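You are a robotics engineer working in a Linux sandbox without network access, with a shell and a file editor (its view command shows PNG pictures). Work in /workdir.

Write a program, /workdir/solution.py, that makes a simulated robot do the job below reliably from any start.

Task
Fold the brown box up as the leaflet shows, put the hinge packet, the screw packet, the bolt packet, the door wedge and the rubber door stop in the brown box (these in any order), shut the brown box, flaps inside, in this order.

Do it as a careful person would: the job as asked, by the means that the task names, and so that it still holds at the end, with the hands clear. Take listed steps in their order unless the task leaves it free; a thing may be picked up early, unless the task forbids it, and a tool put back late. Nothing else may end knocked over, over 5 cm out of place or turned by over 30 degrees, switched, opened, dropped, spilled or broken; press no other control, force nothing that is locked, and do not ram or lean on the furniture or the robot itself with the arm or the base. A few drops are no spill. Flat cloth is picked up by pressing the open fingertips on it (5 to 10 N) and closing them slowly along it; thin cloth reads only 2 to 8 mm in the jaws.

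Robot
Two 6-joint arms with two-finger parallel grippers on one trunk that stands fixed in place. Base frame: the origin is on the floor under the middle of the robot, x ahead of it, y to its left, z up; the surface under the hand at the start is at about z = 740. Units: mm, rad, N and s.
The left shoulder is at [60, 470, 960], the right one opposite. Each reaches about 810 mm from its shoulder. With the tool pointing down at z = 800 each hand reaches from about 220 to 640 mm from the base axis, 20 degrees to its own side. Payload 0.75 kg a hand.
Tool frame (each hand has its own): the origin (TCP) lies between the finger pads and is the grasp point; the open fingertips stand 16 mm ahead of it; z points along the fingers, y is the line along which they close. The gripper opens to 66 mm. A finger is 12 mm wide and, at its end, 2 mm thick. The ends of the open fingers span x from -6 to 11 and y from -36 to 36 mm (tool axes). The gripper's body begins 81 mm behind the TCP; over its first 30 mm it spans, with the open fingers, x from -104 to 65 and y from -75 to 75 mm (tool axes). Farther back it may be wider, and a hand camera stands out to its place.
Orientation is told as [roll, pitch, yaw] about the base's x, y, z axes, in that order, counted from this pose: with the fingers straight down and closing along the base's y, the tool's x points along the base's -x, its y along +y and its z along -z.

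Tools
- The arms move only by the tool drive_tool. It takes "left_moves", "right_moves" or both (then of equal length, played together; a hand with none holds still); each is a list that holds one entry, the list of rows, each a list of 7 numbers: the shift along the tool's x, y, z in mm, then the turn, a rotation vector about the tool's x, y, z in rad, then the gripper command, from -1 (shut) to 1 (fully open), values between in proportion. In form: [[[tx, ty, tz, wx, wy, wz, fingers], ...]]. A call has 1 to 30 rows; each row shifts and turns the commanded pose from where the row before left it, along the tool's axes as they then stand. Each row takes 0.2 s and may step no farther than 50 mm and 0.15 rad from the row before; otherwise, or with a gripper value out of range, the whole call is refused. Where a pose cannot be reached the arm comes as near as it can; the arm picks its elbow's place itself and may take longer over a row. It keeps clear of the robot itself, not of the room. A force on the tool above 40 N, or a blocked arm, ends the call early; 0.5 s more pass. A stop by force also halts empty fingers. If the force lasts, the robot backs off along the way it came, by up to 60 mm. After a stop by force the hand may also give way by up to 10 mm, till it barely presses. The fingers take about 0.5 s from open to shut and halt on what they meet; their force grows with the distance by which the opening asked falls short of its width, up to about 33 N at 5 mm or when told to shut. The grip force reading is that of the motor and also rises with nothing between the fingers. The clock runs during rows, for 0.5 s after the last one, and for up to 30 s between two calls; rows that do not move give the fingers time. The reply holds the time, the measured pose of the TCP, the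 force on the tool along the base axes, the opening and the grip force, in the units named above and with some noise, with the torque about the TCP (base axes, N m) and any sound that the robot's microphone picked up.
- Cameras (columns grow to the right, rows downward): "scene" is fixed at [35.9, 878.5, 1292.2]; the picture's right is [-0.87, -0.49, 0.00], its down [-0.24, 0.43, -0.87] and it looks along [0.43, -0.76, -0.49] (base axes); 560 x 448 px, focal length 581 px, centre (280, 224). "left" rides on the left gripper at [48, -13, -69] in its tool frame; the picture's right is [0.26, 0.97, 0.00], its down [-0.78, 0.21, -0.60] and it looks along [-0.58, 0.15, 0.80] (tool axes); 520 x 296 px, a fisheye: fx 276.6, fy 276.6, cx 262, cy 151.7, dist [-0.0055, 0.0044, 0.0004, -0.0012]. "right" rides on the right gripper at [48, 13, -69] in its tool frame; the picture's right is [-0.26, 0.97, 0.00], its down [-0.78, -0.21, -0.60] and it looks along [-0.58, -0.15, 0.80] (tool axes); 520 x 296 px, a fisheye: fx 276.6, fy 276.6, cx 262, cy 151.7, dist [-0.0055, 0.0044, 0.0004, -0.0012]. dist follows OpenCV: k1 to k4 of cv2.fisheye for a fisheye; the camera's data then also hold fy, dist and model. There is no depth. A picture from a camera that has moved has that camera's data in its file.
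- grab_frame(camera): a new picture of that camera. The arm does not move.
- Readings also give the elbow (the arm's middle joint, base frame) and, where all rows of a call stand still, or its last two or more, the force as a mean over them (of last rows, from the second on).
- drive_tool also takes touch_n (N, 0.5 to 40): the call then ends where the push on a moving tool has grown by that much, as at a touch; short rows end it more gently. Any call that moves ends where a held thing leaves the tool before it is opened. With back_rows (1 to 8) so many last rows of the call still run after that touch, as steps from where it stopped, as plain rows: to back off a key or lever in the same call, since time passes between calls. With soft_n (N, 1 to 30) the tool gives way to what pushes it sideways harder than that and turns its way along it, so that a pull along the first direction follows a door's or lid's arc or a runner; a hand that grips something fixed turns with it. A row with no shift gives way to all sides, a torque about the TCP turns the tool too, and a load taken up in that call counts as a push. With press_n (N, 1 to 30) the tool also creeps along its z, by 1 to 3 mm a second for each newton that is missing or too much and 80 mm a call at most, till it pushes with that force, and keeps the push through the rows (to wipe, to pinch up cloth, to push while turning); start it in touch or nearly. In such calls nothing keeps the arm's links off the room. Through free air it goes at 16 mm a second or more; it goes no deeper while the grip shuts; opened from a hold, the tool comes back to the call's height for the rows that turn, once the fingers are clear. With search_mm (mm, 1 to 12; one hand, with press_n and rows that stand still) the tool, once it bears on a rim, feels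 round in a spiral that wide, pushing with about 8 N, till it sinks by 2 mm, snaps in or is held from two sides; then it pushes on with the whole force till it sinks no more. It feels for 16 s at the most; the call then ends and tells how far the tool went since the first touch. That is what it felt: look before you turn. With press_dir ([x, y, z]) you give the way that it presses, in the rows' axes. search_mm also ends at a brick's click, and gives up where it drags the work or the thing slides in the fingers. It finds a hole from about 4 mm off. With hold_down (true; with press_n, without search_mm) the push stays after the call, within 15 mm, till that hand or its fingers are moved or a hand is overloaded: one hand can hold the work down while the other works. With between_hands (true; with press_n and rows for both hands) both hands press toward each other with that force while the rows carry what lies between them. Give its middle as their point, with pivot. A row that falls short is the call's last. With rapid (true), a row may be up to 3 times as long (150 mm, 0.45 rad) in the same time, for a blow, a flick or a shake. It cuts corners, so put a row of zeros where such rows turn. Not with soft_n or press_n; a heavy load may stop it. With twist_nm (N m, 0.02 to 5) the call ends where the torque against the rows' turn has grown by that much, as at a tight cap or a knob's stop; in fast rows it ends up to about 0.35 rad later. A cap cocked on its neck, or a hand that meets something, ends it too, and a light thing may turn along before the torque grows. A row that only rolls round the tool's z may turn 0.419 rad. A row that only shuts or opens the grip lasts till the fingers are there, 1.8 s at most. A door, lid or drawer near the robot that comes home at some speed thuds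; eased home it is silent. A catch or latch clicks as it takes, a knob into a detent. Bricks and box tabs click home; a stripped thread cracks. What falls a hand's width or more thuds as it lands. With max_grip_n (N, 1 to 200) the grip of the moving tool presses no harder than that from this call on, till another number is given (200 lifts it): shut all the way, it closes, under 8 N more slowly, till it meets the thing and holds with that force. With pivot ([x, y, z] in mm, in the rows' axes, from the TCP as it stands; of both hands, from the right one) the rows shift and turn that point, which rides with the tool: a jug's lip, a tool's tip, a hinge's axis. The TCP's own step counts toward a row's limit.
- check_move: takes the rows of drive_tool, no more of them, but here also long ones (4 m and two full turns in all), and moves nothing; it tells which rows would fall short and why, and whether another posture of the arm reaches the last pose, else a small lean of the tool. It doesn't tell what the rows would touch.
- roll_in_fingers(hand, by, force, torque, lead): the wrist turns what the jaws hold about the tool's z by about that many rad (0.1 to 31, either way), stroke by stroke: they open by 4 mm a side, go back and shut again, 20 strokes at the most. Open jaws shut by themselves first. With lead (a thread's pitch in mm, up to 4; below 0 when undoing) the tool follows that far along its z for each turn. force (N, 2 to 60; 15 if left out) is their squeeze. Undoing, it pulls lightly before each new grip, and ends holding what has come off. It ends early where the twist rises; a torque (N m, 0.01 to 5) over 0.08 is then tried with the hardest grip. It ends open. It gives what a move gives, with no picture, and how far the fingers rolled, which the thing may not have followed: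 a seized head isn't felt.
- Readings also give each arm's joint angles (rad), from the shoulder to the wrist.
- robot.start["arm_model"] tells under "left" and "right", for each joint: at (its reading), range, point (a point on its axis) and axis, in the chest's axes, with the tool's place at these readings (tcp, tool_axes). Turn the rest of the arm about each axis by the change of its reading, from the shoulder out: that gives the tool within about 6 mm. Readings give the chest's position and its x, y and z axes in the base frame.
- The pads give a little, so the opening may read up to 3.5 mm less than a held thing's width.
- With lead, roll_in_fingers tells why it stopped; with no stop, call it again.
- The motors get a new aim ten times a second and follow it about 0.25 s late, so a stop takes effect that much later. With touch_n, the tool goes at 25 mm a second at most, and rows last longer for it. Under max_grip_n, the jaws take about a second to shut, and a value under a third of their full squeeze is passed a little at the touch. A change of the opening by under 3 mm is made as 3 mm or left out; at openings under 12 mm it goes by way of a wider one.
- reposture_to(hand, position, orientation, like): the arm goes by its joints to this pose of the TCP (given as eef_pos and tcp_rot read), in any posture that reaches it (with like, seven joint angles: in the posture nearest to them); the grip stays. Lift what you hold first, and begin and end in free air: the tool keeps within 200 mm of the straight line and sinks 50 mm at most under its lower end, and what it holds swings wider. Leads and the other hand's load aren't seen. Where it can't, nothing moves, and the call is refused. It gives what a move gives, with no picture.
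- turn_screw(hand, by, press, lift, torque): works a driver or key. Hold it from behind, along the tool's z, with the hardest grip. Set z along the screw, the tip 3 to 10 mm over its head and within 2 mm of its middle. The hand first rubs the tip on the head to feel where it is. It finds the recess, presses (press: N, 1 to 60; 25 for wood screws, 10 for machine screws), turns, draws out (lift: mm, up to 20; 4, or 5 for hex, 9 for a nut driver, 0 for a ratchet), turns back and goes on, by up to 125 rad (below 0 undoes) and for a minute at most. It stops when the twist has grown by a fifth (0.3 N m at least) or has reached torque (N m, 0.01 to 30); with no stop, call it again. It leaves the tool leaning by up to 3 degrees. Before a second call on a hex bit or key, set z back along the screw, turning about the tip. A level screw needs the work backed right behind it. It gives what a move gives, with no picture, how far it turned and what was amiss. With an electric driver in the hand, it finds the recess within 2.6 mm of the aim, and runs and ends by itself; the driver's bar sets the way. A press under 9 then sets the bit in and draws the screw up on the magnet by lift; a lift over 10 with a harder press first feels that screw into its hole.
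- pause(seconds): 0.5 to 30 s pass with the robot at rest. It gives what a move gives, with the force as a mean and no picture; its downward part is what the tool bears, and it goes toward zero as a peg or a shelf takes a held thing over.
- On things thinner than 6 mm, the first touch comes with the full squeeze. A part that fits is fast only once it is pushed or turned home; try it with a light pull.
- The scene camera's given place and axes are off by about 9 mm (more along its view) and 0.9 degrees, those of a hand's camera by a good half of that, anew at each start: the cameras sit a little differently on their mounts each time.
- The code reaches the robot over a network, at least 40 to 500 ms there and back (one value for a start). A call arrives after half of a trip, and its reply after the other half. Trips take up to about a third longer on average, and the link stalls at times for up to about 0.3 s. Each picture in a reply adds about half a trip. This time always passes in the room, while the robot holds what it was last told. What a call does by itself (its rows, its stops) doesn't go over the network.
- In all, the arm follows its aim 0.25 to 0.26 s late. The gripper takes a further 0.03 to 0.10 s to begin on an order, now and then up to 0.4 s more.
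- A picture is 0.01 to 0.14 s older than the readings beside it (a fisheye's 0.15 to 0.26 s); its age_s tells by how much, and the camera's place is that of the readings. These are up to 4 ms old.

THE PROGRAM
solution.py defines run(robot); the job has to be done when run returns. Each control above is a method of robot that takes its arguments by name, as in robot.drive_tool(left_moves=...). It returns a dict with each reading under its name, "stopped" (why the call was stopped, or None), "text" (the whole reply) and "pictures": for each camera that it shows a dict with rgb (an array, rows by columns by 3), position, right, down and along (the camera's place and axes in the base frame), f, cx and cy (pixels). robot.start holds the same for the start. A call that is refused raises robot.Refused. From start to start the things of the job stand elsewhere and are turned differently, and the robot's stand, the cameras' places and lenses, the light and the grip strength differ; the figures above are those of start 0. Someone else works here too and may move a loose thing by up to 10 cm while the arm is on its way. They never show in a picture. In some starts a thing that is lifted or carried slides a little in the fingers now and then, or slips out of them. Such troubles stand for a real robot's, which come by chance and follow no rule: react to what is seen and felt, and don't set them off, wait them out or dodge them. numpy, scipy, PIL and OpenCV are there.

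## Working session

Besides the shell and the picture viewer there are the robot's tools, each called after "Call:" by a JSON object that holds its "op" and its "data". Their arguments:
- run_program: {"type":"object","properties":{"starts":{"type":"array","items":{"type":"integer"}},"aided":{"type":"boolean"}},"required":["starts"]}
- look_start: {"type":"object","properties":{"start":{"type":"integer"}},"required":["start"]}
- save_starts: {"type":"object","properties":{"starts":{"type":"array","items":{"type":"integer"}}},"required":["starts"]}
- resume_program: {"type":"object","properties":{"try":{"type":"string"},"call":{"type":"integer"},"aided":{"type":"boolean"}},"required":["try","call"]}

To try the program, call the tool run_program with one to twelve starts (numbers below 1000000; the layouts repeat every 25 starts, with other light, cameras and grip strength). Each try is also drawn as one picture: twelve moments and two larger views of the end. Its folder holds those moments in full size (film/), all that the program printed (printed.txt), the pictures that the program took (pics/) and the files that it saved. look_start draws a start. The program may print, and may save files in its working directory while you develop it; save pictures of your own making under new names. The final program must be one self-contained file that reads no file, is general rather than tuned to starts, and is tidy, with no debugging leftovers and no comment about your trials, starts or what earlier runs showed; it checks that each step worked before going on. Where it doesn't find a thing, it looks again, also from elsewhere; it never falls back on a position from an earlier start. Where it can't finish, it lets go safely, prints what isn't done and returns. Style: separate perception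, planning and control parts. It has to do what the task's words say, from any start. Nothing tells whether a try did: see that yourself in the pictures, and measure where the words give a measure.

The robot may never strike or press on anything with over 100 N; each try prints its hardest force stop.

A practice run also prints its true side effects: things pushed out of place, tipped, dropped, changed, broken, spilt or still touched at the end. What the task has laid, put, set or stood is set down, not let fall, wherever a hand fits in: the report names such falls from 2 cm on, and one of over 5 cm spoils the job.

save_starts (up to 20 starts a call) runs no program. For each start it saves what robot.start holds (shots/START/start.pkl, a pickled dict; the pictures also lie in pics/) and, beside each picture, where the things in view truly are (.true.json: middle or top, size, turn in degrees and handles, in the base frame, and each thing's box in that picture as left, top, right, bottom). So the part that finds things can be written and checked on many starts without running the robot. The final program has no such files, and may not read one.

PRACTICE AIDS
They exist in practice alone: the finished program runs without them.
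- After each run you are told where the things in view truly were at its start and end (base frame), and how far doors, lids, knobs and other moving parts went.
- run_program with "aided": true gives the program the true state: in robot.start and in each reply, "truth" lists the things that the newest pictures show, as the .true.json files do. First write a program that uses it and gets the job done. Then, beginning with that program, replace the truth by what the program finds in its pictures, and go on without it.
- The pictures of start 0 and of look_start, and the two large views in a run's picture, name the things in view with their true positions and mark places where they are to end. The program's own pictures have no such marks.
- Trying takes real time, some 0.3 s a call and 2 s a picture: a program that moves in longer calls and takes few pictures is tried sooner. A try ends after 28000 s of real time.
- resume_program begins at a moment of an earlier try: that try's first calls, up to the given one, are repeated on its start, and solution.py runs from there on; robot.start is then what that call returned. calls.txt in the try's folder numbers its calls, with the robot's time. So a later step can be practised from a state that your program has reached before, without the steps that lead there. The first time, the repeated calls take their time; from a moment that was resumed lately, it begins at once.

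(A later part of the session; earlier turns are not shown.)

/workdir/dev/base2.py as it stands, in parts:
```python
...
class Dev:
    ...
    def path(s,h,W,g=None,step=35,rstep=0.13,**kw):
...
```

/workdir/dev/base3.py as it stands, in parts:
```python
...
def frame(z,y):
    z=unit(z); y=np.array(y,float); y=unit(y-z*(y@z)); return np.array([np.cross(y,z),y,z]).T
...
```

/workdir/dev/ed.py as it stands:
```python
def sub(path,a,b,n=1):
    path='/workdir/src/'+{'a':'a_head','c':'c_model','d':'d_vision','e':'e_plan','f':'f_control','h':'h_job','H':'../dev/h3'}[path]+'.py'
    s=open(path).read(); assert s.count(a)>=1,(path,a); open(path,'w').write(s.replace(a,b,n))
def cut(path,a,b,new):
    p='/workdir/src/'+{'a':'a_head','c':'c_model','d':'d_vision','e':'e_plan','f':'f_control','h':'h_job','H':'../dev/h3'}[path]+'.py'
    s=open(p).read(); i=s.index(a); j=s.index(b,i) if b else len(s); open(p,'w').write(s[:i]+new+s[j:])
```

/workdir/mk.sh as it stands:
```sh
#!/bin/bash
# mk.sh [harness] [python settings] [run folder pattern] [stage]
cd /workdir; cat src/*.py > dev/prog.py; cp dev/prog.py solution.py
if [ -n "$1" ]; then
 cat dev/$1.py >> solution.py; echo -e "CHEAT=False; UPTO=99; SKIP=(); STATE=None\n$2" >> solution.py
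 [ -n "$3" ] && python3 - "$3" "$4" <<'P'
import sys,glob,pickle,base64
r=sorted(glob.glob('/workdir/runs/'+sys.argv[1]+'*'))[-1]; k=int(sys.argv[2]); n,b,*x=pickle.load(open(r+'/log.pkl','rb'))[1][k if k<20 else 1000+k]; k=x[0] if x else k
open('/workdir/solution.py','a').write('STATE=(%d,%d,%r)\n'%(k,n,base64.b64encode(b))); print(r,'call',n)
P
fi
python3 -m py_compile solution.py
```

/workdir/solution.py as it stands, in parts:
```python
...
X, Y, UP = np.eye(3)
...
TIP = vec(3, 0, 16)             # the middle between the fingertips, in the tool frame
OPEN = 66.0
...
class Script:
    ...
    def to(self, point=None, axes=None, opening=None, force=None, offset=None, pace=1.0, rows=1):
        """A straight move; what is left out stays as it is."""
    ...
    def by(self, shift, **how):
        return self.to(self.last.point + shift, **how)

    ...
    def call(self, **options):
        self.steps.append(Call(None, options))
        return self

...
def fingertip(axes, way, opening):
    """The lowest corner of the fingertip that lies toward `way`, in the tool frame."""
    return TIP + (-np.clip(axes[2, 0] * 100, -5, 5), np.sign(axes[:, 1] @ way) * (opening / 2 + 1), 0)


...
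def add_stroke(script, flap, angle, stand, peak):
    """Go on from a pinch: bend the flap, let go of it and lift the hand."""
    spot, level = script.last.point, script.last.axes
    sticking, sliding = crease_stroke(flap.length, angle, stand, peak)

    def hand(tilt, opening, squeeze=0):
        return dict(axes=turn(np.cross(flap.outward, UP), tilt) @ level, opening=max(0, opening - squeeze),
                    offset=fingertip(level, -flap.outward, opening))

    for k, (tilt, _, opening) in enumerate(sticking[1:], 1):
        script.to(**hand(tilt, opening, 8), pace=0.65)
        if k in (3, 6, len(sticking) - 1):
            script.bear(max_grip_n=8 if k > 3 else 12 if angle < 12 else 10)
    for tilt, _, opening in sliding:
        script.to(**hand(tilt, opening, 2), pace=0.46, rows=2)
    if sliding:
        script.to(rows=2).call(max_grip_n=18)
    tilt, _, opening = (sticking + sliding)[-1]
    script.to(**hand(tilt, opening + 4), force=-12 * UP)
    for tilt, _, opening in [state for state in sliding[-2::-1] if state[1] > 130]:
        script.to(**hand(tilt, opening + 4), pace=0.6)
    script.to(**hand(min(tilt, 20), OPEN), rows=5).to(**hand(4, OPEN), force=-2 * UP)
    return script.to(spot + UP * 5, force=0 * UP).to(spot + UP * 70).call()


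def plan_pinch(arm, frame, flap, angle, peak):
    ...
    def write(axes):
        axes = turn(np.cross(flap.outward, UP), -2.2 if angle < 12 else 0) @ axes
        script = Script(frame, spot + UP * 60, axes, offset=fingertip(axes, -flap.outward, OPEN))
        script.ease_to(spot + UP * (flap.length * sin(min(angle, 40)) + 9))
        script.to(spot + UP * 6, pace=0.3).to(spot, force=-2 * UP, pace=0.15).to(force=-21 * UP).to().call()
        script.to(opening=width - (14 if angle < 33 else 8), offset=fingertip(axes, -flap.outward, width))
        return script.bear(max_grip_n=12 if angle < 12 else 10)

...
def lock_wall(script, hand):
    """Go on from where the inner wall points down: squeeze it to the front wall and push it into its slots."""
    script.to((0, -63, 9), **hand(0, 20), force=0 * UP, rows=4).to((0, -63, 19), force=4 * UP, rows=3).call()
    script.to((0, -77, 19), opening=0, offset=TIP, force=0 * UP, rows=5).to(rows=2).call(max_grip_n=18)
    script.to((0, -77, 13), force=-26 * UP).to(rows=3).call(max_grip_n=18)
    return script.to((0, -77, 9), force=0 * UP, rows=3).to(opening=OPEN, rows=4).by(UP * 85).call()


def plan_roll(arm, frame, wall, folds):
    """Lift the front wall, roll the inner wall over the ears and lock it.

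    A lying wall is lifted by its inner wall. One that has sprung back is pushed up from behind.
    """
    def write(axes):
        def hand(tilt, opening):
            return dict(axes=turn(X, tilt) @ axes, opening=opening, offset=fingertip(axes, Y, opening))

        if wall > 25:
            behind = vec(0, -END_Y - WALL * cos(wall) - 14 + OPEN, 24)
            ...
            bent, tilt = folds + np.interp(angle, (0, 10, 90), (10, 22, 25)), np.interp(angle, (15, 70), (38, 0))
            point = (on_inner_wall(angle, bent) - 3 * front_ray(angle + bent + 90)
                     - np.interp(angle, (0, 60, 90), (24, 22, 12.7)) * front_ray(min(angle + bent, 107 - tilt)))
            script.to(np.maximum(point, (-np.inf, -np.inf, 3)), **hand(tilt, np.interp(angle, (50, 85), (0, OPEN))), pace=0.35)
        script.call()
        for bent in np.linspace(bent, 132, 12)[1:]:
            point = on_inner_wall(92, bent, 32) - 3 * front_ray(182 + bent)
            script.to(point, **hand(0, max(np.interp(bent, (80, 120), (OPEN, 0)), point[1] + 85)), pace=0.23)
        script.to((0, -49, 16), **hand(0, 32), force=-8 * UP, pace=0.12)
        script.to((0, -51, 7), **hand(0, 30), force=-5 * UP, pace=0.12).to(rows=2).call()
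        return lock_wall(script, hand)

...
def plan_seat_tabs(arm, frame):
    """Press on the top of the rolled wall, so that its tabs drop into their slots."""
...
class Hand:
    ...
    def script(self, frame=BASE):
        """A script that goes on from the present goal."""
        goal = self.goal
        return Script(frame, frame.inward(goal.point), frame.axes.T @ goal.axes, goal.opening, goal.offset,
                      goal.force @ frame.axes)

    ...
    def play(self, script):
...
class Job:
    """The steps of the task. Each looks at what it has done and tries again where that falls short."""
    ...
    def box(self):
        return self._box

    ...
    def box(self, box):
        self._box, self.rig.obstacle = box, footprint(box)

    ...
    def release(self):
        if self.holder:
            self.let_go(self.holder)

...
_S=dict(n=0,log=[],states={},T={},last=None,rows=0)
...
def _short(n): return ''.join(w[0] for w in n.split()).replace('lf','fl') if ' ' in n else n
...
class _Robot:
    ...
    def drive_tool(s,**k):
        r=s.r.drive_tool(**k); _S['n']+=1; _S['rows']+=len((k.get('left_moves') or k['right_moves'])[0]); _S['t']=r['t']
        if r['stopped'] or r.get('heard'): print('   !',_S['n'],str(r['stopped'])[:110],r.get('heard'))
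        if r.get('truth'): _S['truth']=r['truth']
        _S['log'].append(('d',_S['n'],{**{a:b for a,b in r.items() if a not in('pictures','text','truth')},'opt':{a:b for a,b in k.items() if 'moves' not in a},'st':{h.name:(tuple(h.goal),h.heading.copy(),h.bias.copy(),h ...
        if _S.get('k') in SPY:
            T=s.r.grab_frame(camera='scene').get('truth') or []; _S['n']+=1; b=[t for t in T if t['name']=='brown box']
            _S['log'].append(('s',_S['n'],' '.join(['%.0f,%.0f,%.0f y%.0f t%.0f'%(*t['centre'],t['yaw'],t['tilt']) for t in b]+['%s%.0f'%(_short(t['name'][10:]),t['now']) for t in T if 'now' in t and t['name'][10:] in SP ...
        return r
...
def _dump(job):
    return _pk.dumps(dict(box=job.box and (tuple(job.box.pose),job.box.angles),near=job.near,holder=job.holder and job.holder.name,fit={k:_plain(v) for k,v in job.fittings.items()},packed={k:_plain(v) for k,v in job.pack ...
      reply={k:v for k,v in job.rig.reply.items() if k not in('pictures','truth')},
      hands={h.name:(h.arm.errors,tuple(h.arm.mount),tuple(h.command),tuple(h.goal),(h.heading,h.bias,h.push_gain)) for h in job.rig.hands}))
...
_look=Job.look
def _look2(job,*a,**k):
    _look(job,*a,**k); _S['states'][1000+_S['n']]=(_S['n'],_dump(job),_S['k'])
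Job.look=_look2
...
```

Call:
{"op": "run_program", "data": {"starts": [13,7,17,12], "aided": true}}

```text
start 13: the program ran to its end; ended at 332 s after 137 calls; force stops 0; side effects: none; picture: runs/058_start13/film.png
truly, at the start (base frame, mm): brown box middle [402.0, 59.0, 741.0], turned -169.0 degrees; hinge packet middle [383.0, 365.0, 749.0], turned 11.0 degrees; brown box inside top [402.0, 57.0, 743.0], turned -169.0 degrees; screw packet middle [486.0, 335.0, 750.0], turned 81.0 degrees; bolt packet middle [290.0, 331.0, 749.0], turned 65.0 degrees; door wedge middle [427.0, -327.0, 750.0], turned 44.0 degrees; rubber door stop middle [310.0, -445.0, 750.0], turned 70.0 degrees; brown box inner wall middle [372.0, 216.0, 741.0], turned to -0.0 degrees (shut 90.0, open 0.0); brown box wall top middle [377.0, 189.0, 741.0], turned to -0.0 degrees (shut 90.0, open 0.0); brown box front wall middle [382.0, 163.0, 741.0], turned to -0.0 degrees (shut 90.0, open 0.0); brown box left front ear middle [510.0, 188.0, 741.0], turned to -0.0 degrees (shut 90.0, open 0.0); brown box right front ear middle [253.0, 140.0, 741.0], turned to -0.0 degrees (shut 90.0, open 0.0); brown box right back ear middle [293.0, -69.0, 741.0], turned to 0.0 degrees (shut 90.0, open 0.0); brown box left side middle [530.0, 83.0, 741.0], turned to 0.0 degrees (shut 90.0, open 0.0); brown box right side middle [273.0, 34.0, 741.0], turned to 0.0 degrees (shut 90.0, open 0.0); brown box right lid wing middle [322.0, -170.0, 741.0], turned to 0.0 degrees (shut 90.0, open 0.0)
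truly, at the end (base frame, mm): brown box middle [376.0, 46.0, 742.0], turned -162.0 degrees; hinge packet middle [383.0, 365.0, 749.0], turned 11.0 degrees; brown box inside top [377.0, 45.0, 743.0], turned -162.0 degrees; screw packet middle [486.0, 335.0, 750.0], turned 81.0 degrees; bolt packet middle [290.0, 331.0, 749.0], turned 65.0 degrees; door wedge middle [427.0, -327.0, 750.0], turned 44.0 degrees; rubber door stop middle [310.0, -445.0, 750.0], turned 70.0 degrees; brown box inner wall middle [327.0, 199.0, 742.0], turned to -0.0 degrees (shut 90.0, open 0.0); brown box lid flap middle [468.0, -242.0, 741.0], turned to -0.0 degrees (shut 90.0, open 0.0); brown box right lid wing middle [325.0, -190.0, 742.0], turned to 0.0 degrees (shut 90.0, open 0.0); brown box wall top middle [336.0, 173.0, 742.0], turned to -0.0 degrees (shut 90.0, open 0.0); brown box left front ear middle [467.0, 188.0, 749.0], turned to 0.9 degrees (shut 90.0, open 0.0); brown box front wall middle [344.0, 147.0, 742.0], turned to 0.2 degrees (shut 90.0, open 0.0); brown box lid middle [439.0, -150.0, 741.0], turned to 0.0 degrees (shut 90.0, open 0.0); brown box right front ear middle [219.0, 109.0, 742.0], turned to 0.2 degrees (shut 90.0, open 0.0); brown box right back ear middle [284.0, -93.0, 742.0], turned to 0.2 degrees (shut 90.0, open 0.0)
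truly, parts that move: brown box inner wall turns from 90 (shut) to 0 (open) degrees: -0 at the start, -0 to -0 on the way, -0 at the end; brown box wall top turns from 90 (shut) to 0 (open) degrees: -0 at the start, -0 to -0 on the way, -0 at the end; brown box front wall turns from 90 (shut) to 0 (open) degrees: -0 at the start, -0 to 0.2 on the way, 0.2 at the end; brown box left front ear turns from 90 (shut) to 0 (open) degrees: -0 at the start, -0 to 1.3 on the way, 0.9 at the end; brown box right front ear turns from 90 (shut) to 0 (open) degrees: -0 at the start, -0 to 0.2 on the way, 0.2 at the end; brown box right back ear turns from 90 (shut) to 0 (open) degrees: 0 at the start, 0 to 0.2 on the way, 0.2 at the end; brown box left side turns from 90 (shut) to 0 (open) degrees: 0 at the start, 0 to 44.5 on the way, 17.1 at the end; brown box right side turns from 90 (shut) to 0 (open) degrees: 0 at the start, 0 to 0 on the way, 0 at the end

start 7: the program ran to its end; ended at 531 s after 214 calls; force stops 0; side effects: none; picture: runs/058_start7/film.png
truly, at the start (base frame, mm): brown box middle [365.0, 61.0, 741.0], turned 172.0 degrees; hinge packet middle [319.0, 301.0, 749.0], turned 156.0 degrees; brown box inside top [364.0, 60.0, 743.0], turned 172.0 degrees; screw packet middle [467.0, 426.0, 750.0], turned -70.0 degrees; bolt packet middle [558.0, 371.0, 749.0], turned 24.0 degrees; door wedge middle [357.0, -349.0, 750.0], turned -62.0 degrees; rubber door stop middle [243.0, -314.0, 750.0], turned 87.0 degrees; brown box lid middle [337.0, -143.0, 741.0], turned to 0.0 degrees (shut 90.0, open 0.0); brown box inner wall middle [386.0, 220.0, 741.0], turned to -0.0 degrees (shut 90.0, open 0.0); brown box back wall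 middle [350.0, -43.0, 741.0], turned to -0.0 degrees (shut 90.0, open 0.0); brown box wall top middle [382.0, 193.0, 741.0], turned to -0.0 degrees (shut 90.0, open 0.0); brown box front wall middle [379.0, 166.0, 741.0], turned to -0.0 degrees (shut 90.0, open 0.0); brown box left front ear middle [508.0, 150.0, 741.0], turned to -0.0 degrees (shut 90.0, open 0.0); brown box right lid wing middle [217.0, -130.0, 741.0], turned to 0.0 degrees (shut 90.0, open 0.0); brown box left lid wing middle [456.0, -162.0, 741.0], turned to 0.0 degrees (shut 90.0, open 0.0); brown box lid flap middle [324.0, -238.0, 741.0], turned to 0.0 degrees (shut 90.0, open 0.0)
truly, at the end (base frame, mm): brown box middle [320.0, 65.0, 741.0], turned 174.0 degrees; hinge packet middle [319.0, 301.0, 749.0], turned 156.0 degrees; brown box inside top [320.0, 63.0, 743.0], turned 174.0 degrees; screw packet middle [467.0, 426.0, 750.0], turned -70.0 degrees; bolt packet middle [558.0, 371.0, 749.0], turned 24.0 degrees; door wedge middle [357.0, -349.0, 750.0], turned -62.0 degrees; rubber door stop middle [243.0, -314.0, 750.0], turned 87.0 degrees; brown box lid flap middle [287.0, -236.0, 742.0], turned to 0.3 degrees (shut 90.0, open 0.0); brown box inner wall middle [337.0, 224.0, 742.0], turned to -0.0 degrees (shut 90.0, open 0.0); brown box wall top middle [334.0, 197.0, 742.0], turned to -0.0 degrees (shut 90.0, open 0.0); brown box front wall middle [331.0, 170.0, 742.0], turned to 0.3 degrees (shut 90.0, open 0.0); brown box left lid wing middle [415.0, -156.0, 749.0], turned to 24.2 degrees (shut 90.0, open 0.0); brown box left front ear middle [459.0, 158.0, 751.0], turned to 1.0 degrees (shut 90.0, open 0.0); brown box right front ear middle [202.0, 186.0, 742.0], turned to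 0.2 degrees (shut 90.0, open 0.0); brown box lid middle [297.0, -140.0, 742.0], turned to -0.0 degrees (shut 90.0, open 0.0); brown box right lid wing middle [177.0, -130.0, 742.0], turned to 0.2 degrees (shut 90.0, open 0.0)
truly, parts that move: brown box lid turns from 90 (shut) to 0 (open) degrees: 0 at the start, -0.1 to 0.1 on the way, -0 at the end; brown box inner wall turns from 90 (shut) to 0 (open) degrees: -0 at the start, -0 to -0 on the way, -0 at the end; brown box back wall turns from 90 (shut) to 0 (open) degrees: -0 at the start, -0.1 to 0.1 on the way, 0 at the end; brown box wall top turns from 90 (shut) to 0 (open) degrees: -0 at the start, -0 to -0 on the way, -0 at the end; brown box front wall turns from 90 (shut) to 0 (open) degrees: -0 at the start, -0 to 0.3 on the way, 0.3 at the end; brown box left front ear turns from 90 (shut) to 0 (open) degrees: -0 at the start, -0 to 1.3 on the way, 1 at the end; brown box right lid wing turns from 90 (shut) to 0 (open) degrees: 0 at the start, 0 to 0.3 on the way, 0.2 at the end; brown box left lid wing turns from 90 (shut) to 0 (open) degrees: 0 at the start, -0.4 to 56 on the way, 24.2 at the end

start 17: the program ran to its end; ended at 504 s after 217 calls; force stops 0; side effects: none; picture: runs/058_start17/film.png
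truly, at the start (base frame, mm): brown box middle [358.0, 66.0, 741.0], turned -170.0 degrees; hinge packet middle [226.0, 352.0, 749.0], turned 25.0 degrees; brown box inside top [358.0, 64.0, 743.0], turned -170.0 degrees; screw packet middle [567.0, 426.0, 750.0], turned 42.0 degrees; bolt packet middle [467.0, 357.0, 749.0], turned -53.0 degrees; door wedge middle [282.0, -412.0, 750.0], turned 168.0 degrees; rubber door stop middle [642.0, -150.0, 750.0], turned 124.0 degrees; brown box inner wall middle [330.0, 223.0, 741.0], turned to -0.0 degrees (shut 90.0, open 0.0); brown box wall top middle [335.0, 197.0, 741.0], turned to -0.0 degrees (shut 90.0, open 0.0); brown box right back ear middle [248.0, -61.0, 741.0], turned to 0.0 degrees (shut 90.0, open 0.0); brown box front wall middle [340.0, 170.0, 741.0], turned to -0.0 degrees (shut 90.0, open 0.0); brown box right lid wing middle [275.0, -161.0, 741.0], turned to 0.0 degrees (shut 90.0, open 0.0); brown box back wall middle [376.0, -39.0, 741.0], turned to -0.0 degrees (shut 90.0, open 0.0); brown box left front ear middle [468.0, 194.0, 741.0], turned to -0.0 degrees (shut 90.0, open 0.0); brown box right side middle [229.0, 43.0, 741.0], turned to 0.0 degrees (shut 90.0, open 0.0); brown box lid middle [393.0, -138.0, 741.0], turned to 0.0 degrees (shut 90.0, open 0.0)
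truly, at the end (base frame, mm): brown box middle [311.0, 54.0, 741.0], turned -168.0 degrees; hinge packet middle [226.0, 352.0, 749.0], turned 25.0 degrees; brown box inside top [311.0, 52.0, 743.0], turned -168.0 degrees; screw packet middle [567.0, 426.0, 750.0], turned 42.0 degrees; bolt packet middle [467.0, 357.0, 749.0], turned -53.0 degrees; door wedge middle [282.0, -412.0, 750.0], turned 168.0 degrees; rubber door stop middle [642.0, -150.0, 750.0], turned 124.0 degrees; brown box lid flap middle [373.0, -242.0, 742.0], turned to 0.5 degrees (shut 90.0, open 0.0); brown box inner wall middle [278.0, 211.0, 742.0], turned to -0.0 degrees (shut 90.0, open 0.0); brown box left front ear middle [414.0, 186.0, 751.0], turned to 0.0 degrees (shut 90.0, open 0.0); brown box wall top middle [283.0, 184.0, 742.0], turned to -0.0 degrees (shut 90.0, open 0.0); brown box front wall middle [289.0, 158.0, 742.0], turned to 0.2 degrees (shut 90.0, open 0.0); brown box right lid wing middle [236.0, -176.0, 742.0], turned to 0.5 degrees (shut 90.0, open 0.0); brown box lid middle [353.0, -148.0, 742.0], turned to -0.0 degrees (shut 90.0, open 0.0); brown box left lid wing middle [469.0, -126.0, 751.0], turned to 30.0 degrees (shut 90.0, open 0.0); brown box left side middle [437.0, 81.0, 751.0], turned to 23.3 degrees (shut 90.0, open 0.0)
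truly, parts that move: brown box inner wall turns from 90 (shut) to 0 (open) degrees: -0 at the start, -0 to -0 on the way, -0 at the end; brown box wall top turns from 90 (shut) to 0 (open) degrees: -0 at the start, -0 to -0 on the way, -0 at the end; brown box right back ear turns from 90 (shut) to 0 (open) degrees: 0 at the start, 0 to 0 on the way, 0 at the end; brown box front wall turns from 90 (shut) to 0 (open) degrees: -0 at the start, -0 to 0.2 on the way, 0.2 at the end; brown box right lid wing turns from 90 (shut) to 0 (open) degrees: 0 at the start, 0 to 0.5 on the way, 0.5 at the end; brown box back wall turns from 90 (shut) to 0 (open) degrees: -0 at the start, -0.1 to 0.1 on the way, 0 at the end; brown box left front ear turns from 90 (shut) to 0 (open) degrees: -0 at the start, -0 to -0 on the way, 0 at the end; brown box right side turns from 90 (shut) to 0 (open) degrees: 0 at the start, 0 to 0.1 on the way, 0.1 at the end

start 12: the program ran to its end; ended at 191 s after 74 calls; force stops 0; side effects: none; picture: runs/058_start12/film.png
truly, at the start (base frame, mm): brown box middle [431.0, 67.0, 741.0], turned -178.0 degrees; hinge packet middle [657.0, 339.0, 749.0], turned -101.0 degrees; brown box inside top [431.0, 65.0, 743.0], turned -178.0 degrees; screw packet middle [329.0, 320.0, 750.0], turned 136.0 degrees; bolt packet middle [414.0, 432.0, 749.0], turned 146.0 degrees; door wedge middle [525.0, -393.0, 750.0], turned -71.0 degrees; rubber door stop middle [370.0, -334.0, 750.0], turned -156.0 degrees; brown box right back ear middle [305.0, -43.0, 741.0], turned to 0.0 degrees (shut 90.0, open 0.0); brown box right lid wing middle [319.0, -147.0, 741.0], turned to 0.0 degrees (shut 90.0, open 0.0); brown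 box back wall middle [436.0, -38.0, 741.0], turned to -0.0 degrees (shut 90.0, open 0.0); brown box wall top middle [426.0, 200.0, 741.0], turned to -0.0 degrees (shut 90.0, open 0.0); brown box front wall middle [427.0, 173.0, 741.0], turned to -0.0 degrees (shut 90.0, open 0.0); brown box inner wall middle [425.0, 227.0, 741.0], turned to -0.0 degrees (shut 90.0, open 0.0); brown box lid middle [439.0, -139.0, 741.0], turned to 0.0 degrees (shut 90.0, open 0.0); brown box right front ear middle [297.0, 169.0, 741.0], turned to -0.0 degrees (shut 90.0, open 0.0); brown box right side middle [301.0, 62.0, 741.0], turned to 0.0 degrees (shut 90.0, open 0.0)
truly, at the end (base frame, mm): brown box middle [438.0, 70.0, 742.0], turned -177.0 degrees; hinge packet middle [657.0, 339.0, 749.0], turned -101.0 degrees; brown box inside top [438.0, 69.0, 743.0], turned -177.0 degrees; screw packet middle [329.0, 320.0, 750.0], turned 136.0 degrees; door wedge middle [525.0, -393.0, 750.0], turned -71.0 degrees; rubber door stop middle [370.0, -334.0, 750.0], turned -156.0 degrees; brown box inner wall middle [430.0, 230.0, 742.0], turned to -0.0 degrees (shut 90.0, open 0.0); brown box lid flap middle [454.0, -232.0, 742.0], turned to 0.2 degrees (shut 90.0, open 0.0); brown box wall top middle [431.0, 203.0, 742.0], turned to -0.0 degrees (shut 90.0, open 0.0); brown box right front ear middle [302.0, 171.0, 742.0], turned to 0.0 degrees (shut 90.0, open 0.0); brown box front wall middle [433.0, 176.0, 742.0], turned to 0.1 degrees (shut 90.0, open 0.0); brown box right lid wing middle [329.0, -145.0, 742.0], turned to 0.0 degrees (shut 90.0, open 0.0); brown box lid middle [449.0, -136.0, 741.0], turned to 0.0 degrees (shut 90.0, open 0.0); brown box left front ear middle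 [563.0, 184.0, 743.0], turned to 0.0 degrees (shut 90.0, open 0.0); brown box right side middle [308.0, 63.0, 742.0], turned to 0.0 degrees (shut 90.0, open 0.0); brown box left lid wing middle [570.0, -133.0, 742.0], turned to 0.0 degrees (shut 90.0, open 0.0)
truly, parts that move: brown box right back ear turns from 90 (shut) to 0 (open) degrees: 0 at the start, 0 to 0 on the way, -0 at the end; brown box right lid wing turns from 90 (shut) to 0 (open) degrees: 0 at the start, 0 to 0 on the way, 0 at the end; brown box back wall turns from 90 (shut) to 0 (open) degrees: -0 at the start, -0.1 to 0.1 on the way, -0 at the end; brown box wall top turns from 90 (shut) to 0 (open) degrees: -0 at the start, -0 to -0 on the way, -0 at the end; brown box front wall turns from 90 (shut) to 0 (open) degrees: -0 at the start, -0 to 0.1 on the way, 0.1 at the end; brown box inner wall turns from 90 (shut) to 0 (open) degrees: -0 at the start, -0 to -0 on the way, -0 at the end; brown box lid turns from 90 (shut) to 0 (open) degrees: 0 at the start, -0.1 to 0 on the way, 0 at the end; brown box right front ear turns from 90 (shut) to 0 (open) degrees: -0 at the start, -0 to -0 on the way, 0 at the end
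```

```bash
cd /workdir; for d in $(ls -d runs/* | tail -4); do echo "### $d"; sed -n '/^== 1/,$p' $d/out.txt | grep -E -A1 "^R full|FAILED" | grep -v '^--' | cut -c1-170;  grep -E "^R [81]|^no|!" $d/out.txt | cut -c1-170 ; done
```

```text
### runs/058_start12
no
R 8 a-2.2/0: 60 9.4X
no
R 12 
no
R 8 a-2.2/0: 61 0.9
no
R 12 a-2.2/0: 63 0.9 | a-3.2/0: 59 0.7
### runs/058_start13
R full 57.2
136 l 377,53,-161 d[-1. -7.] -1 s0.97/162 *ls 18/17
no
R 8 
no
R 12 
R 8 a-2.2/0: 58 7.9X | a-3.2/0: 57 0.6 | a-4.2/0: 55 1.6 | c0.0/0: 58 9.2X | a-2.2/6: 60 0.8 | c0.0/6: 58 0.9
R 12 a-2.2/0: 57 0.8 | a-3.2/0: 57 1.1 | a-4.2/0: 51 5.2X | c0.0/0: 57 5.9X | a-2.2/6: 60 0.8 | c0.0/6: 58 1.1
### runs/058_start17
R full 57.0
128 r 333,63,-174 d[9. 2.] -0 s0.98/164 *llw 27/30
R full 57.8
216 l 303,54,-168 d[ 8. -0.] -0 s0.98/137 *ls 20/23
R 8 a-2.2/0: 62 8.4X | a-3.2/0: 61 0.5 | a-4.2/0: 53 0.9 | c0.0/0: 58 8.7X | a-2.2/6: 60 1.1 | c0.0/6: 56 0.8
R 12 a-2.2/0: 59 1.1 | a-3.2/0: 58 1.1 | a-4.2/0: 51 1.3 | c0.0/0: 58 1.4 | a-2.2/6: 56 1.3 | c0.0/6: 56 1.4
R 8 a-2.2/0: 63 0.8 | a-3.2/0: 62 0.8 | a-4.2/0: 54 0.8 | c0.0/0: 59 8.1X | a-2.2/6: 61 0.8 | c0.0/6: 58 0.8
R 12 a-2.2/0: 60 1.1 | a-3.2/0: 59 0.8 | a-4.2/0: 53 2.4 | c0.0/0: 59 1.1 | a-2.2/6: 59 1.1 | c0.0/6: 57 1.1
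### runs/058_start7
R full 55.9
124 r 347,67,167 d[6. 1.] -0 s0.97/156 *llw 22/24
R full 57.4
213 l 313,63,174 d[7. 2.] 0 s0.99/153 *ls 21/21
R 8 a-2.2/0: 62 9.4X | a-3.2/0: 63 10.1X | a-4.2/0: 57 8.4X | c0.0/0: 56 9.0X | a-2.2/6: 62 0.9 | c0.0/6: 57 9.5X
R 12 a-2.2/0: 60 1.1 | a-3.2/0: 57 0.9 | a-4.2/0: 50 1.1 | c0.0/0: 57 1.1 | a-2.2/6: 59 1.1 | c0.0/6: 55 1.3
R 8 a-2.2/0: 64 8.2X | a-3.2/0: 61 9.7X | a-4.2/0: 58 0.7 | c0.0/0: 57 7.0X | a-2.2/6: 62 0.8 | c0.0/6: 58 0.9
R 12 a-2.2/0: 60 0.9 | a-3.2/0: 59 0.9 | a-4.2/0: 54 0.9 | c0.0/0: 58 1.1 | a-2.2/6: 61 1.3 | c0.0/6: 57 1.1
```

```bash
cd /workdir/dev; python3 lg.py 057_start13 288 306 l; python3 lg.py 057_start9 259 284 l; python3 lg.py 057_start17 275 310 l; python3 lg.py 057_start4 306 317 l
```

```text
288 look [396.1  73.4 737.7] -180 {}
289 l [3 -198 18] [3 -198 18] z[0 38] F[3 0 4] w0.0 g19 
290 l [-1 -197 20] [-1 -197 20] z[0 38] F[4 0 2] w0.0 g20 
291 l [-0 -127 65] [-0 -114 66] z[0 8] F[6 -7 1] w13.5 g0 
292 l [-3 -125 77] [-3 -59 77] z[0 -0] F[5 -8 2] w65.6 g0 
293 l [3 -80 2] [3 -50 1] z[0 -0] F[0 2 7] w30.0 g2 
294 l [4 -79 11] [4 -58 11] z[0 0] F[-5 9 -13] w21.6 g7 
295 l [4 -79 12] [5 -61 12] z[-0 0] F[-7 11 -9] w18.9 g14 
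296 l [8 -81 1] [8 -65 1] z[1 -0] F[-2 7 16] w15.4 g12 
297 l [-4 -112 90] [-4 -46 90] z[0 -0] F[-0 -1 -3] w65.9 g0 
298 l [-4 -112 91] [-4 -46 90] z[0 -0] F[-0 -0 -4] w65.9 g0 
299 l [-4 -112 91] [-4 -46 91] z[0 -0] F[-0 1 -4] w65.9 g0 
300 l [-4 -111 92] [-4 -46 92] z[-0 0] F[-0 1 -3] w65.9 g0 
301 l [-6 -123 190] [59 -122 190] z[0 -0] F[-5 5 -0] w65.9 g0 
302 look [394.1  73.8 737. ] -178 {'front wall': 90, 'wall top': 88, 'inner wall': 93}
303 l [-33 -78 62] [33 -78 62] z[0 0] F[-1 0 2] w65.9 g0 
304 l [-34 -79 93] [32 -78 93] z[0 -0] F[-0 0 -4] w65.9 g0 click, click 
305 l [-7 -125 190] [59 -125 190] z[0 0] F[-5 5 -0] w65.9 g0 
306 look [394.4  73.8 737.3] -178 {'front wall': 90, 'wall top': 89, 'inner wall': 93}
259 look [397.4  65.5 739.1] 180 {}
260 l [6 -197 20] [6 -197 20] z[1 38] F[4 -0 4] w0.0 g25 
261 l [4 -197 19] [4 -197 19] z[0 38] F[5 -1 3] w0.0 g26 
262 l [-0 -197 20] [-0 -197 20] z[-0 38] F[6 -1 2] w0.0 g26 
263 l [-4 -125 68] [-4 -112 70] z[-1 9] F[6 -8 2] w13.4 g0 
264 l [-5 -122 77] [-5 -57 77] z[-1 0] F[6 -7 2] w65.3 g0 
265 l [-3 -82 4] [-3 -50 4] z[-1 1] F[-2 3 1] w31.7 g3 stopped in row 19 (left hand): the held thing left the tool;
266 l [-3 -83 3] [-3 -53 3] z[-1 0] F[-0 0 3] w29.8 g3 
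267 l [-3 -83 13] [-2 -61 13] z[-1 0] F[-5 8 -12] w22.1 g10 
268 l [-2 -83 14] [-2 -63 15] z[-1 1] F[-7 9 -9] w19.5 g15 
269 l [1 -85 5] [1 -67 5] z[-0 0] F[-2 5 22] w17.6 g16 
270 l [-7 -111 94] [-7 -45 94] z[-1 1] F[2 -1 -4] w65.6 g0 
271 l [-7 -111 94] [-7 -45 95] z[-1 1] F[1 -0 -4] w65.6 g0 
272 l [-8 -110 95] [-7 -45 95] z[-1 1] F[-0 1 -3] w65.6 g0 
273 l [-8 -110 95] [-8 -44 96] z[-1 1] F[-0 0 -3] w65.6 g0 
274 l [-12 -125 194] [53 -125 193] z[-1 0] F[-6 6 -1] w65.6 g0 
275 look [391.2  64.2 737.1] -180 {'front wall': 90, 'wall top': 86, 'inner wall': 93}
276 l [-38 -78 66] [28 -77 64] z[-1 1] F[-2 1 2] w65.6 g0 
277 l [-36 -79 63] [30 -79 62] z[-1 0] F[-1 1 1] w65.6 g0 
278 l [-33 -78 92] [33 -78 92] z[-0 0] F[1 -0 -3] w65.6 g0 
279 l [-7 -126 190] [58 -126 190] z[-0 1] F[-5 6 -1] w65.6 g0 
280 look [390.7  65.5 738.4] -180 {'front wall': 90, 'wall top': 87, 'inner wall': 93}
281 l [-35 -79 64] [31 -79 64] z[-0 0] F[-1 1 2] w65.6 g0 
282 l [-32 -79 94] [34 -79 94] z[-0 -0] F[0 -1 -3] w65.6 g0 
283 l [-3 -125 191] [62 -126 191] z[0 -0] F[-5 6 -1] w65.6 g0 
284 look [390.6  66.1 738.8] -180 {'front wall': 90, 'wall top': 87, 'inner wall': 93}
275 look [395.4  64.8 737.4] -179 {}
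276 l [6 -196 17] [6 -196 17] z[1 39] F[3 -1 3] w0.0 g25 
277 l [2 -195 18] [2 -195 18] z[0 38] F[0 -1 -2] w0.0 g26 
278 l [-3 -123 67] [-3 -110 69] z[-1 9] F[6 -8 0] w13.2 g0 
279 l [-5 -124 77] [-6 -58 78] z[-1 0] F[4 -7 1] w65.6 g0 
280 l [-2 -80 4] [-2 -50 4] z[-1 0] F[-0 2 4] w30.2 g2 
281 l [-1 -81 13] [-1 -60 13] z[-1 0] F[-3 6 -12] w21.1 g7 
282 l [-0 -81 13] [-0 -64 13] z[-1 1] F[-8 9 -10] w17.0 g15 
283 l [3 -83 5] [3 -69 5] z[-0 0] F[0 2 19] w13.5 g16 
284 l [-3 -109 93] [-3 -43 93] z[-1 1] F[-0 0 -3] w65.9 g0 
285 l [-3 -109 94] [-3 -43 94] z[-1 0] F[-1 0 -3] w65.9 g0 
286 l [-3 -108 94] [-3 -43 95] z[-1 1] F[-0 0 -3] w65.9 g0 
287 l [-4 -108 95] [-3 -43 96] z[-2 1] F[-0 1 -2] w65.9 g0 
288 l [-11 -125 192] [55 -125 190] z[-1 0] F[-5 6 1] w65.9 g0 
289 look [391.9  67.  737.4] -178 {'front wall': 51, 'wall top': 53, 'inner wall': 61}
290 l [37 -369 228] [39 -304 227] z[-1 -0] F[-5 2 1] w65.9 g0 
291 l [37 -370 227] [39 -304 227] z[-1 -0] F[-4 1 0] w65.9 g0 
292 l [37 -370 227] [39 -304 227] z[-1 -0] F[-4 1 -0] w65.9 g0 
293 l [37 -370 227] [39 -304 227] z[-1 -0] F[-5 1 -0] w65.9 g0 
294 l [-8 -183 171] [57 -183 170] z[-1 1] F[4 -3 0] w65.9 g0 
295 look [394.5  70.  737.8] -178 {}
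296 l [-4 -126 74] [-4 -60 75] z[-1 0] F[-1 1 2] w65.9 g0 
297 l [-1 -126 72] [-1 -60 73] z[-1 0] F[-1 1 2] w65.9 g0 
298 l [0 -81 32] [0 -15 33] z[-1 1] F[5 -11 3] w65.9 g0 
299 l [-1 -82 26] [-1 -34 26] z[0 -0] F[2 -2 4] w48.3 g3 
300 l [5 -83 6] [5 -41 5] z[1 -1] F[-1 0 -0] w42.4 g1 stopped in row 5 (left hand): the held thing left the tool; 
301 l [4 -82 3] [5 -43 2] z[1 -0] F[2 3 20] w39.2 g12 
302 l [7 -85 10] [7 -49 10] z[0 -0] F[-5 12 -15] w36.7 g32 
303 l [8 -86 12] [8 -48 13] z[0 0] F[-3 13 -11] w37.8 g20 
304 l [10 -89 2] [10 -51 2] z[1 0] F[-2 9 16] w37.3 g18 
305 l [-3 -110 93] [-3 -44 93] z[-0 0] F[-1 -0 -4] w65.6 g0 
306 l [-3 -110 94] [-3 -44 94] z[-0 0] F[-1 1 -4] w65.6 g0 
307 l [-3 -109 94] [-3 -44 94] z[-0 0] F[-0 1 -4] w65.6 g0 
308 l [-4 -109 95] [-4 -44 95] z[-0 0] F[-0 -0 -3] w65.6 g0 
309 l [-9 -126 191] [57 -125 191] z[-0 -0] F[-5 5 0] w65.6 g0 
310 look [388.2  74.  738. ] -178 {'front wall': 51, 'wall top': 43, 'inner wall': 60}
306 look [397.3  65.7 739.8] 180 {}
307 l [3 -195 22] [3 -195 22] z[1 39] F[4 -1 3] w0.0 g26 
308 l [-0 -197 21] [-0 -197 21] z[0 38] F[6 -1 2] w0.0 g26 
309 l [-4 -131 67] [-4 -117 69] z[-0 9] F[7 -6 2] w14.0 g0 
310 l [-6 -130 82] [-7 -64 82] z[-1 -0] F[7 -8 1] w65.6 g0 
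311 l [-7 -78 49] [-7 -45 50] z[-2 1] F[0 -0 6] w32.7 g4 stopped in row 16 (left hand): the force on the tool passed 
312 l [-11 -84 117] [-11 -40 118] z[-3 2] F[-0 0 -4] w44.3 g0 
313 l [-11 -84 118] [-12 -40 120] z[-3 2] F[1 -1 -3] w44.3 g0 
314 l [55 -368 228] [54 -302 228] z[-1 0] F[-4 2 1] w65.6 g0 
315 l [57 -368 228] [56 -302 228] z[-1 0] F[-3 1 -0] w65.6 g0 
316 l [-13 -127 195] [52 -126 193] z[-1 1] F[5 -5 0] w65.6 g0 
317 look [400.6  62.2 739.1] 179 {'front wall': 49, 'wall top': 36, 'inner wall': 14}
```

```bash
cd /workdir; cat dev/ed.py; python3 - <<'E'
import sys; sys.path.insert(0,'dev')
from ed import *
sub('e',"""        script.to((0, -49, 16), **hand(0, 32), force=-8 * UP, pace=0.12)
        script.to((0, -51, 7), **hand(0, 30), force=-5 * UP, pace=0.12).to(rows=2).call()
        return lock_wall(script, hand)""","""        return lock_wall(script, hand)""")
sub('e',"""    script.to((0, -63, 9), **hand(0, 20), force=0 * UP, rows=4).to((0, -63, 19), force=4 * UP, rows=3).call()
    script.to((0, -77, 19), opening=0, offset=TIP, force=0 * UP, rows=5).to(rows=2).call(max_grip_n=18)
    script.to((0, -77, 13), force=-26 * UP).to(rows=3).call(max_grip_n=18)
    return script.to((0, -77, 9), force=0 * UP, rows=3).to(opening=OPEN, rows=4).by(UP * 85).call()""",
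"""    script.to((0, -51, 17), **hand(0, 32), force=-5 * UP, pace=0.12).call()
    script.to((0, -63, 15), **hand(0, 20), force=0 * UP, rows=4).call()
    script.to((0, -78, 15), opening=0, offset=TIP, rows=5).to(rows=2).call().to(rows=3).call(max_grip_n=14)
    script.to(force=-26 * UP).to(rows=3).call(max_grip_n=14)
    script.to((0, -78, 9), force=0 * UP, rows=3).call(max_grip_n=14)
    return script.to(opening=OPEN, rows=4).call().by(UP * 85).call()""")
sub('e',"""    script.to(**hand(tilt, opening + 4), force=-12 * UP)""","""    script.to(**hand(tilt, opening + 4), force=-12 * UP)""")
sub('e',"""            script.to(opening=width""" if 0 else """        script.to(opening=width - (14 if angle < 33 else 8), offset=fingertip(axes, -flap.outward, width))""",
"""        script.to(opening=width - (14 if angle < 33 else 8), offset=fingertip(axes, -flap.outward, width),
                  force=-21 * UP - flap.outward * (4.5 + 1.5 * frame.axes[0] @ flap.outward))""")
sub('e',"-2.2 if angle < 12 else 0","-2.6 if angle < 12 else 0")
sub('H',"""    _look(job,*a,**k); _S['states'][1000+_S['n']]=(_S['n'],_dump(job),_S['k'])""","""    v=_look(job,*a,**k); _S['states'][1000+_S['n']]=(_S['n'],_dump(job),_S['k']); return v""")
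sub('H',"""['%s%.0f'%(_short(t['name'][10:]),t['now'])""","""['%s%.1f'%(_short(t['name'][10:]),t['now'])""")
E
cat > dev/x2.py <<'E'
def exp(job):
    hand=job.front
    hand.play(plan_roll(hand.arm,job.box.pose,0,21)); job.release(); hand.play(plan_seat_tabs(hand.arm,job.box.pose))
_steps=Job.steps
Job.steps=lambda job:_steps(job)[:5]+[('exp',lambda:exp(job))]
E
./mk.sh h3 "CHEAT=True; SPY={5:WALLS}" 057_start17 275; cat dev/x2.py >> solution.py
```

```text
def sub(path,a,b,n=1):
    path='/workdir/src/'+{'a':'a_head','c':'c_model','d':'d_vision','e':'e_plan','f':'f_control','h':'h_job','H':'../dev/h3'}[path]+'.py'
    s=open(path).read(); assert s.count(a)>=1,(path,a); open(path,'w').write(s.replace(a,b,n))
def cut(path,a,b,new):
    p='/workdir/src/'+{'a':'a_head','c':'c_model','d':'d_vision','e':'e_plan','f':'f_control','h':'h_job','H':'../dev/h3'}[path]+'.py'
    s=open(p).read(); i=s.index(a); j=s.index(b,i) if b else len(s); open(p,'w').write(s[:i]+new+s[j:])
/workdir/runs/057_start17 call 275
```

Call:
{"op": "resume_program", "data": {"try": "057_start17", "call": 275, "aided": true}}

```text
start 17: the program ran to its end; ended at 735 s after 38 calls; force stops 0; side effects: none; picture: runs/059_start17/film.png
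truly, at the start (base frame, mm): brown box middle [358.0, 66.0, 741.0], turned -170.0 degrees; hinge packet middle [226.0, 352.0, 749.0], turned 25.0 degrees; brown box inside top [358.0, 64.0, 743.0], turned -170.0 degrees; screw packet middle [567.0, 426.0, 750.0], turned 42.0 degrees; bolt packet middle [467.0, 357.0, 749.0], turned -53.0 degrees; door wedge middle [282.0, -412.0, 750.0], turned 168.0 degrees; rubber door stop middle [642.0, -150.0, 750.0], turned 124.0 degrees; brown box inner wall middle [330.0, 223.0, 741.0], turned to -0.0 degrees (shut 90.0, open 0.0); brown box wall top middle [335.0, 197.0, 741.0], turned to -0.0 degrees (shut 90.0, open 0.0); brown box right back ear middle [248.0, -61.0, 741.0], turned to 0.0 degrees (shut 90.0, open 0.0); brown box front wall middle [340.0, 170.0, 741.0], turned to -0.0 degrees (shut 90.0, open 0.0); brown box right lid wing middle [275.0, -161.0, 741.0], turned to 0.0 degrees (shut 90.0, open 0.0); brown box back wall middle [376.0, -39.0, 741.0], turned to -0.0 degrees (shut 90.0, open 0.0); brown box left front ear middle [468.0, 194.0, 741.0], turned to -0.0 degrees (shut 90.0, open 0.0); brown box right side middle [229.0, 43.0, 741.0], turned to 0.0 degrees (shut 90.0, open 0.0); brown box lid middle [393.0, -138.0, 741.0], turned to 0.0 degrees (shut 90.0, open 0.0)
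truly, at the end (base frame, mm): brown box middle [394.0, 69.0, 741.0], turned -178.0 degrees; hinge packet middle [226.0, 352.0, 749.0], turned 25.0 degrees; brown box inside top [394.0, 67.0, 743.0], turned -178.0 degrees; screw packet middle [567.0, 426.0, 750.0], turned 42.0 degrees; bolt packet middle [467.0, 357.0, 749.0], turned -53.0 degrees; door wedge middle [282.0, -412.0, 750.0], turned 168.0 degrees; rubber door stop middle [642.0, -150.0, 750.0], turned 124.0 degrees; brown box lid flap middle [403.0, -233.0, 742.0], turned to 0.0 degrees (shut 90.0, open 0.0); brown box wall top middle [391.0, 185.0, 778.0], turned to 54.2 degrees (shut 90.0, open 0.0); brown box inner wall middle [392.0, 167.0, 797.0], turned to 40.7 degrees (shut 90.0, open 0.0); brown box front wall middle [392.0, 168.0, 758.0], turned to 43.3 degrees (shut 90.0, open 0.0); brown box right front ear middle [313.0, 147.0, 767.0], turned to 86.2 degrees (shut 90.0, open 0.0); brown box left front ear middle [471.0, 153.0, 768.0], turned to 84.0 degrees (shut 90.0, open 0.0); brown box right lid wing middle [280.0, -144.0, 742.0], turned to 0.2 degrees (shut 90.0, open 0.0); brown box lid middle [400.0, -137.0, 741.0], turned to -0.0 degrees (shut 90.0, open 0.0); brown box left lid wing middle [521.0, -137.0, 742.0], turned to 0.2 degrees (shut 90.0, open 0.0)
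truly, parts that move: brown box inner wall turns from 90 (shut) to 0 (open) degrees: -0 at the start, -0 to 72.3 on the way, 40.7 at the end; brown box wall top turns from 90 (shut) to 0 (open) degrees: -0 at the start, -0 to 98.3 on the way, 54.2 at the end; brown box right back ear turns from 90 (shut) to 0 (open) degrees: 0 at the start, -31.3 to 163.1 on the way, 85.4 at the end; brown box front wall turns from 90 (shut) to 0 (open) degrees: -0 at the start, -0.2 to 90.6 on the way, 43.3 at the end; brown box right lid wing turns from 90 (shut) to 0 (open) degrees: 0 at the start, 0 to 0.2 on the way, 0.2 at the end; brown box back wall turns from 90 (shut) to 0 (open) degrees: -0 at the start, -2.8 to 0.2 on the way, 0 at the end; brown box left front ear turns from 90 (shut) to 0 (open) degrees: -0 at the start, -26.9 to 158.3 on the way, 84 at the end; brown box right side turns from 90 (shut) to 0 (open) degrees: 0 at the start, 0 to 150.3 on the way, 86.7 at the end
```

```bash
cd /workdir/dev; d=$(ls -d ../runs/* | tail -1); cat $d/out.txt; python3 lg.py $(basename $d) 275 340 lm
```

```text
start 17:34:13
== 5 exp call 275 t None real 0 cpu 2
== end call 313 t 735.1 real 113 cpu 3 rows 188
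276 l [6 -196 17] [6 -196 17] z[1 38] F[3 -1 3] w0.0 g25 
      -> 401,64,741 y-180 t0 iw3.3 wt18.0 fw0.0
278 l [0 -195 18] [0 -195 18] z[0 38] F[1 -1 -2] w0.0 g25 
      -> 401,64,741 y-180 t0 iw3.3 wt18.0 fw0.0
280 l [-1 -123 68] [-1 -110 70] z[-0 9] F[6 -7 2] w13.2 g0 
      -> 401,64,741 y-180 t0 iw12.5 wt43.3 fw47.2
282 l [-4 -123 77] [-5 -58 78] z[-1 0] F[4 -7 2] w65.6 g0 
      -> 401,64,741 y-180 t0 iw8.7 wt34.1 fw90.6
284 l [-4 -81 17] [-4 -49 18] z[-1 1] F[-2 2 6] w32.1 g1 
      -> 401,64,741 y-180 t0 iw46.6 fw90.6 wt98.3
286 l [-3 -81 15] [-3 -59 16] z[-1 1] F[-7 8 -2] w21.9 g13 
      -> 401,64,741 y-180 t0 iw61.9 fw88.7 wt97.0
288 l [-3 -81 15] [-3 -61 16] z[-1 1] F[-7 9 -4] w20.0 g27 
      -> 401,64,741 y-180 t0 iw69.7 fw88.7 wt91.5
290 l [-3 -81 15] [-3 -61 16] z[-1 1] F[-5 7 -4] w20.2 g14 
      -> 401,64,741 y-180 t0 iw70.4 fw88.7 wt91.0
292 l [-2 -81 15] [-2 -61 16] z[-2 2] F[-7 8 14] w20.0 g13 
      -> 401,65,741 y-179 t0 iw71.8 fw88.7 wt90.1
294 l [-3 -81 15] [-2 -61 16] z[-1 1] F[3 -2 9] w20.0 g12 
      -> 401,65,741 y-179 t0 iw72.3 fw88.7 wt89.7
296 l [-2 -107 9] [-1 -41 10] z[-1 1] F[1 -0 3] w65.9 g0 
      -> 401,65,741 y-179 t0 fw84.5 iw53.8 wt77.1
298 l [-6 -112 94] [-6 -46 94] z[-1 1] F[-0 0 -3] w65.9 g0 
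      -> 400,65,741 y-179 t0 iw40.6 wt54.2 fw50.5
300 
      -> 399,65,741 y-179 t0 iw40.5 wt54.2 fw50.0
302 l [-37 -77 69] [29 -77 68] z[-1 1] F[-1 1 3] w65.9 g0 
      -> 399,65,741 y-179 t0 iw42.7 wt59.0 fw47.0
304 l [-33 -79 63] [33 -79 62] z[-0 0] F[1 -2 3] w65.9 g0 
      -> 396,68,742 y-179 t0 iw46.5 wt63.9 fw43.1
306 l [-32 -78 90] [34 -79 91] z[0 -0] F[-1 0 -3] w65.9 g0 
      -> 394,69,741 y-178 t0 iw40.7 wt54.2 fw43.3
308 
      -> 394,69,741 y-178 t0 iw40.7 wt54.2 fw43.3
310 l [49 -371 224] [50 -305 224] z[1 0] F[-5 1 0] w65.9 g0 
      -> 394,69,741 y-178 t0 iw40.7
312 
      -> 394,69,741 y-178 t0 wt54.2 iw40.7 fw43.3
```

```bash
cd /workdir; python3 - <<'E'
import sys; sys.path.insert(0,'dev')
from ed import *
cut('e',"    script.to((0, -51, 17), **hand(0, 32)","\n\ndef plan_roll","""    script.to((0, -51, 17), **hand(0, 32), force=-5 * UP, pace=0.12)
    script.to((0, -58, 6), **hand(0, 25), force=0 * UP, rows=4).call()
    script.to((0, -77, 6), opening=0, offset=TIP, rows=4).call().to(rows=3).call().to(rows=3).call().to(rows=3).call(max_grip_n=20)
    script.to(rows=3).call(max_grip_n=12)
    return script.to(opening=OPEN, rows=6).call(max_grip_n=12).by(UP * 85).call()
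""")
sub('e',"    script.to((0, -51, 17), **hand(0, 32)","    script.to((0, -51, 17), **hand(0, 32)")
E
./mk.sh h3 "CHEAT=True; SPY={5:WALLS}" 057_start17 275; cat dev/x2.py >> solution.py
```

```text
/workdir/runs/057_start17 call 275
```

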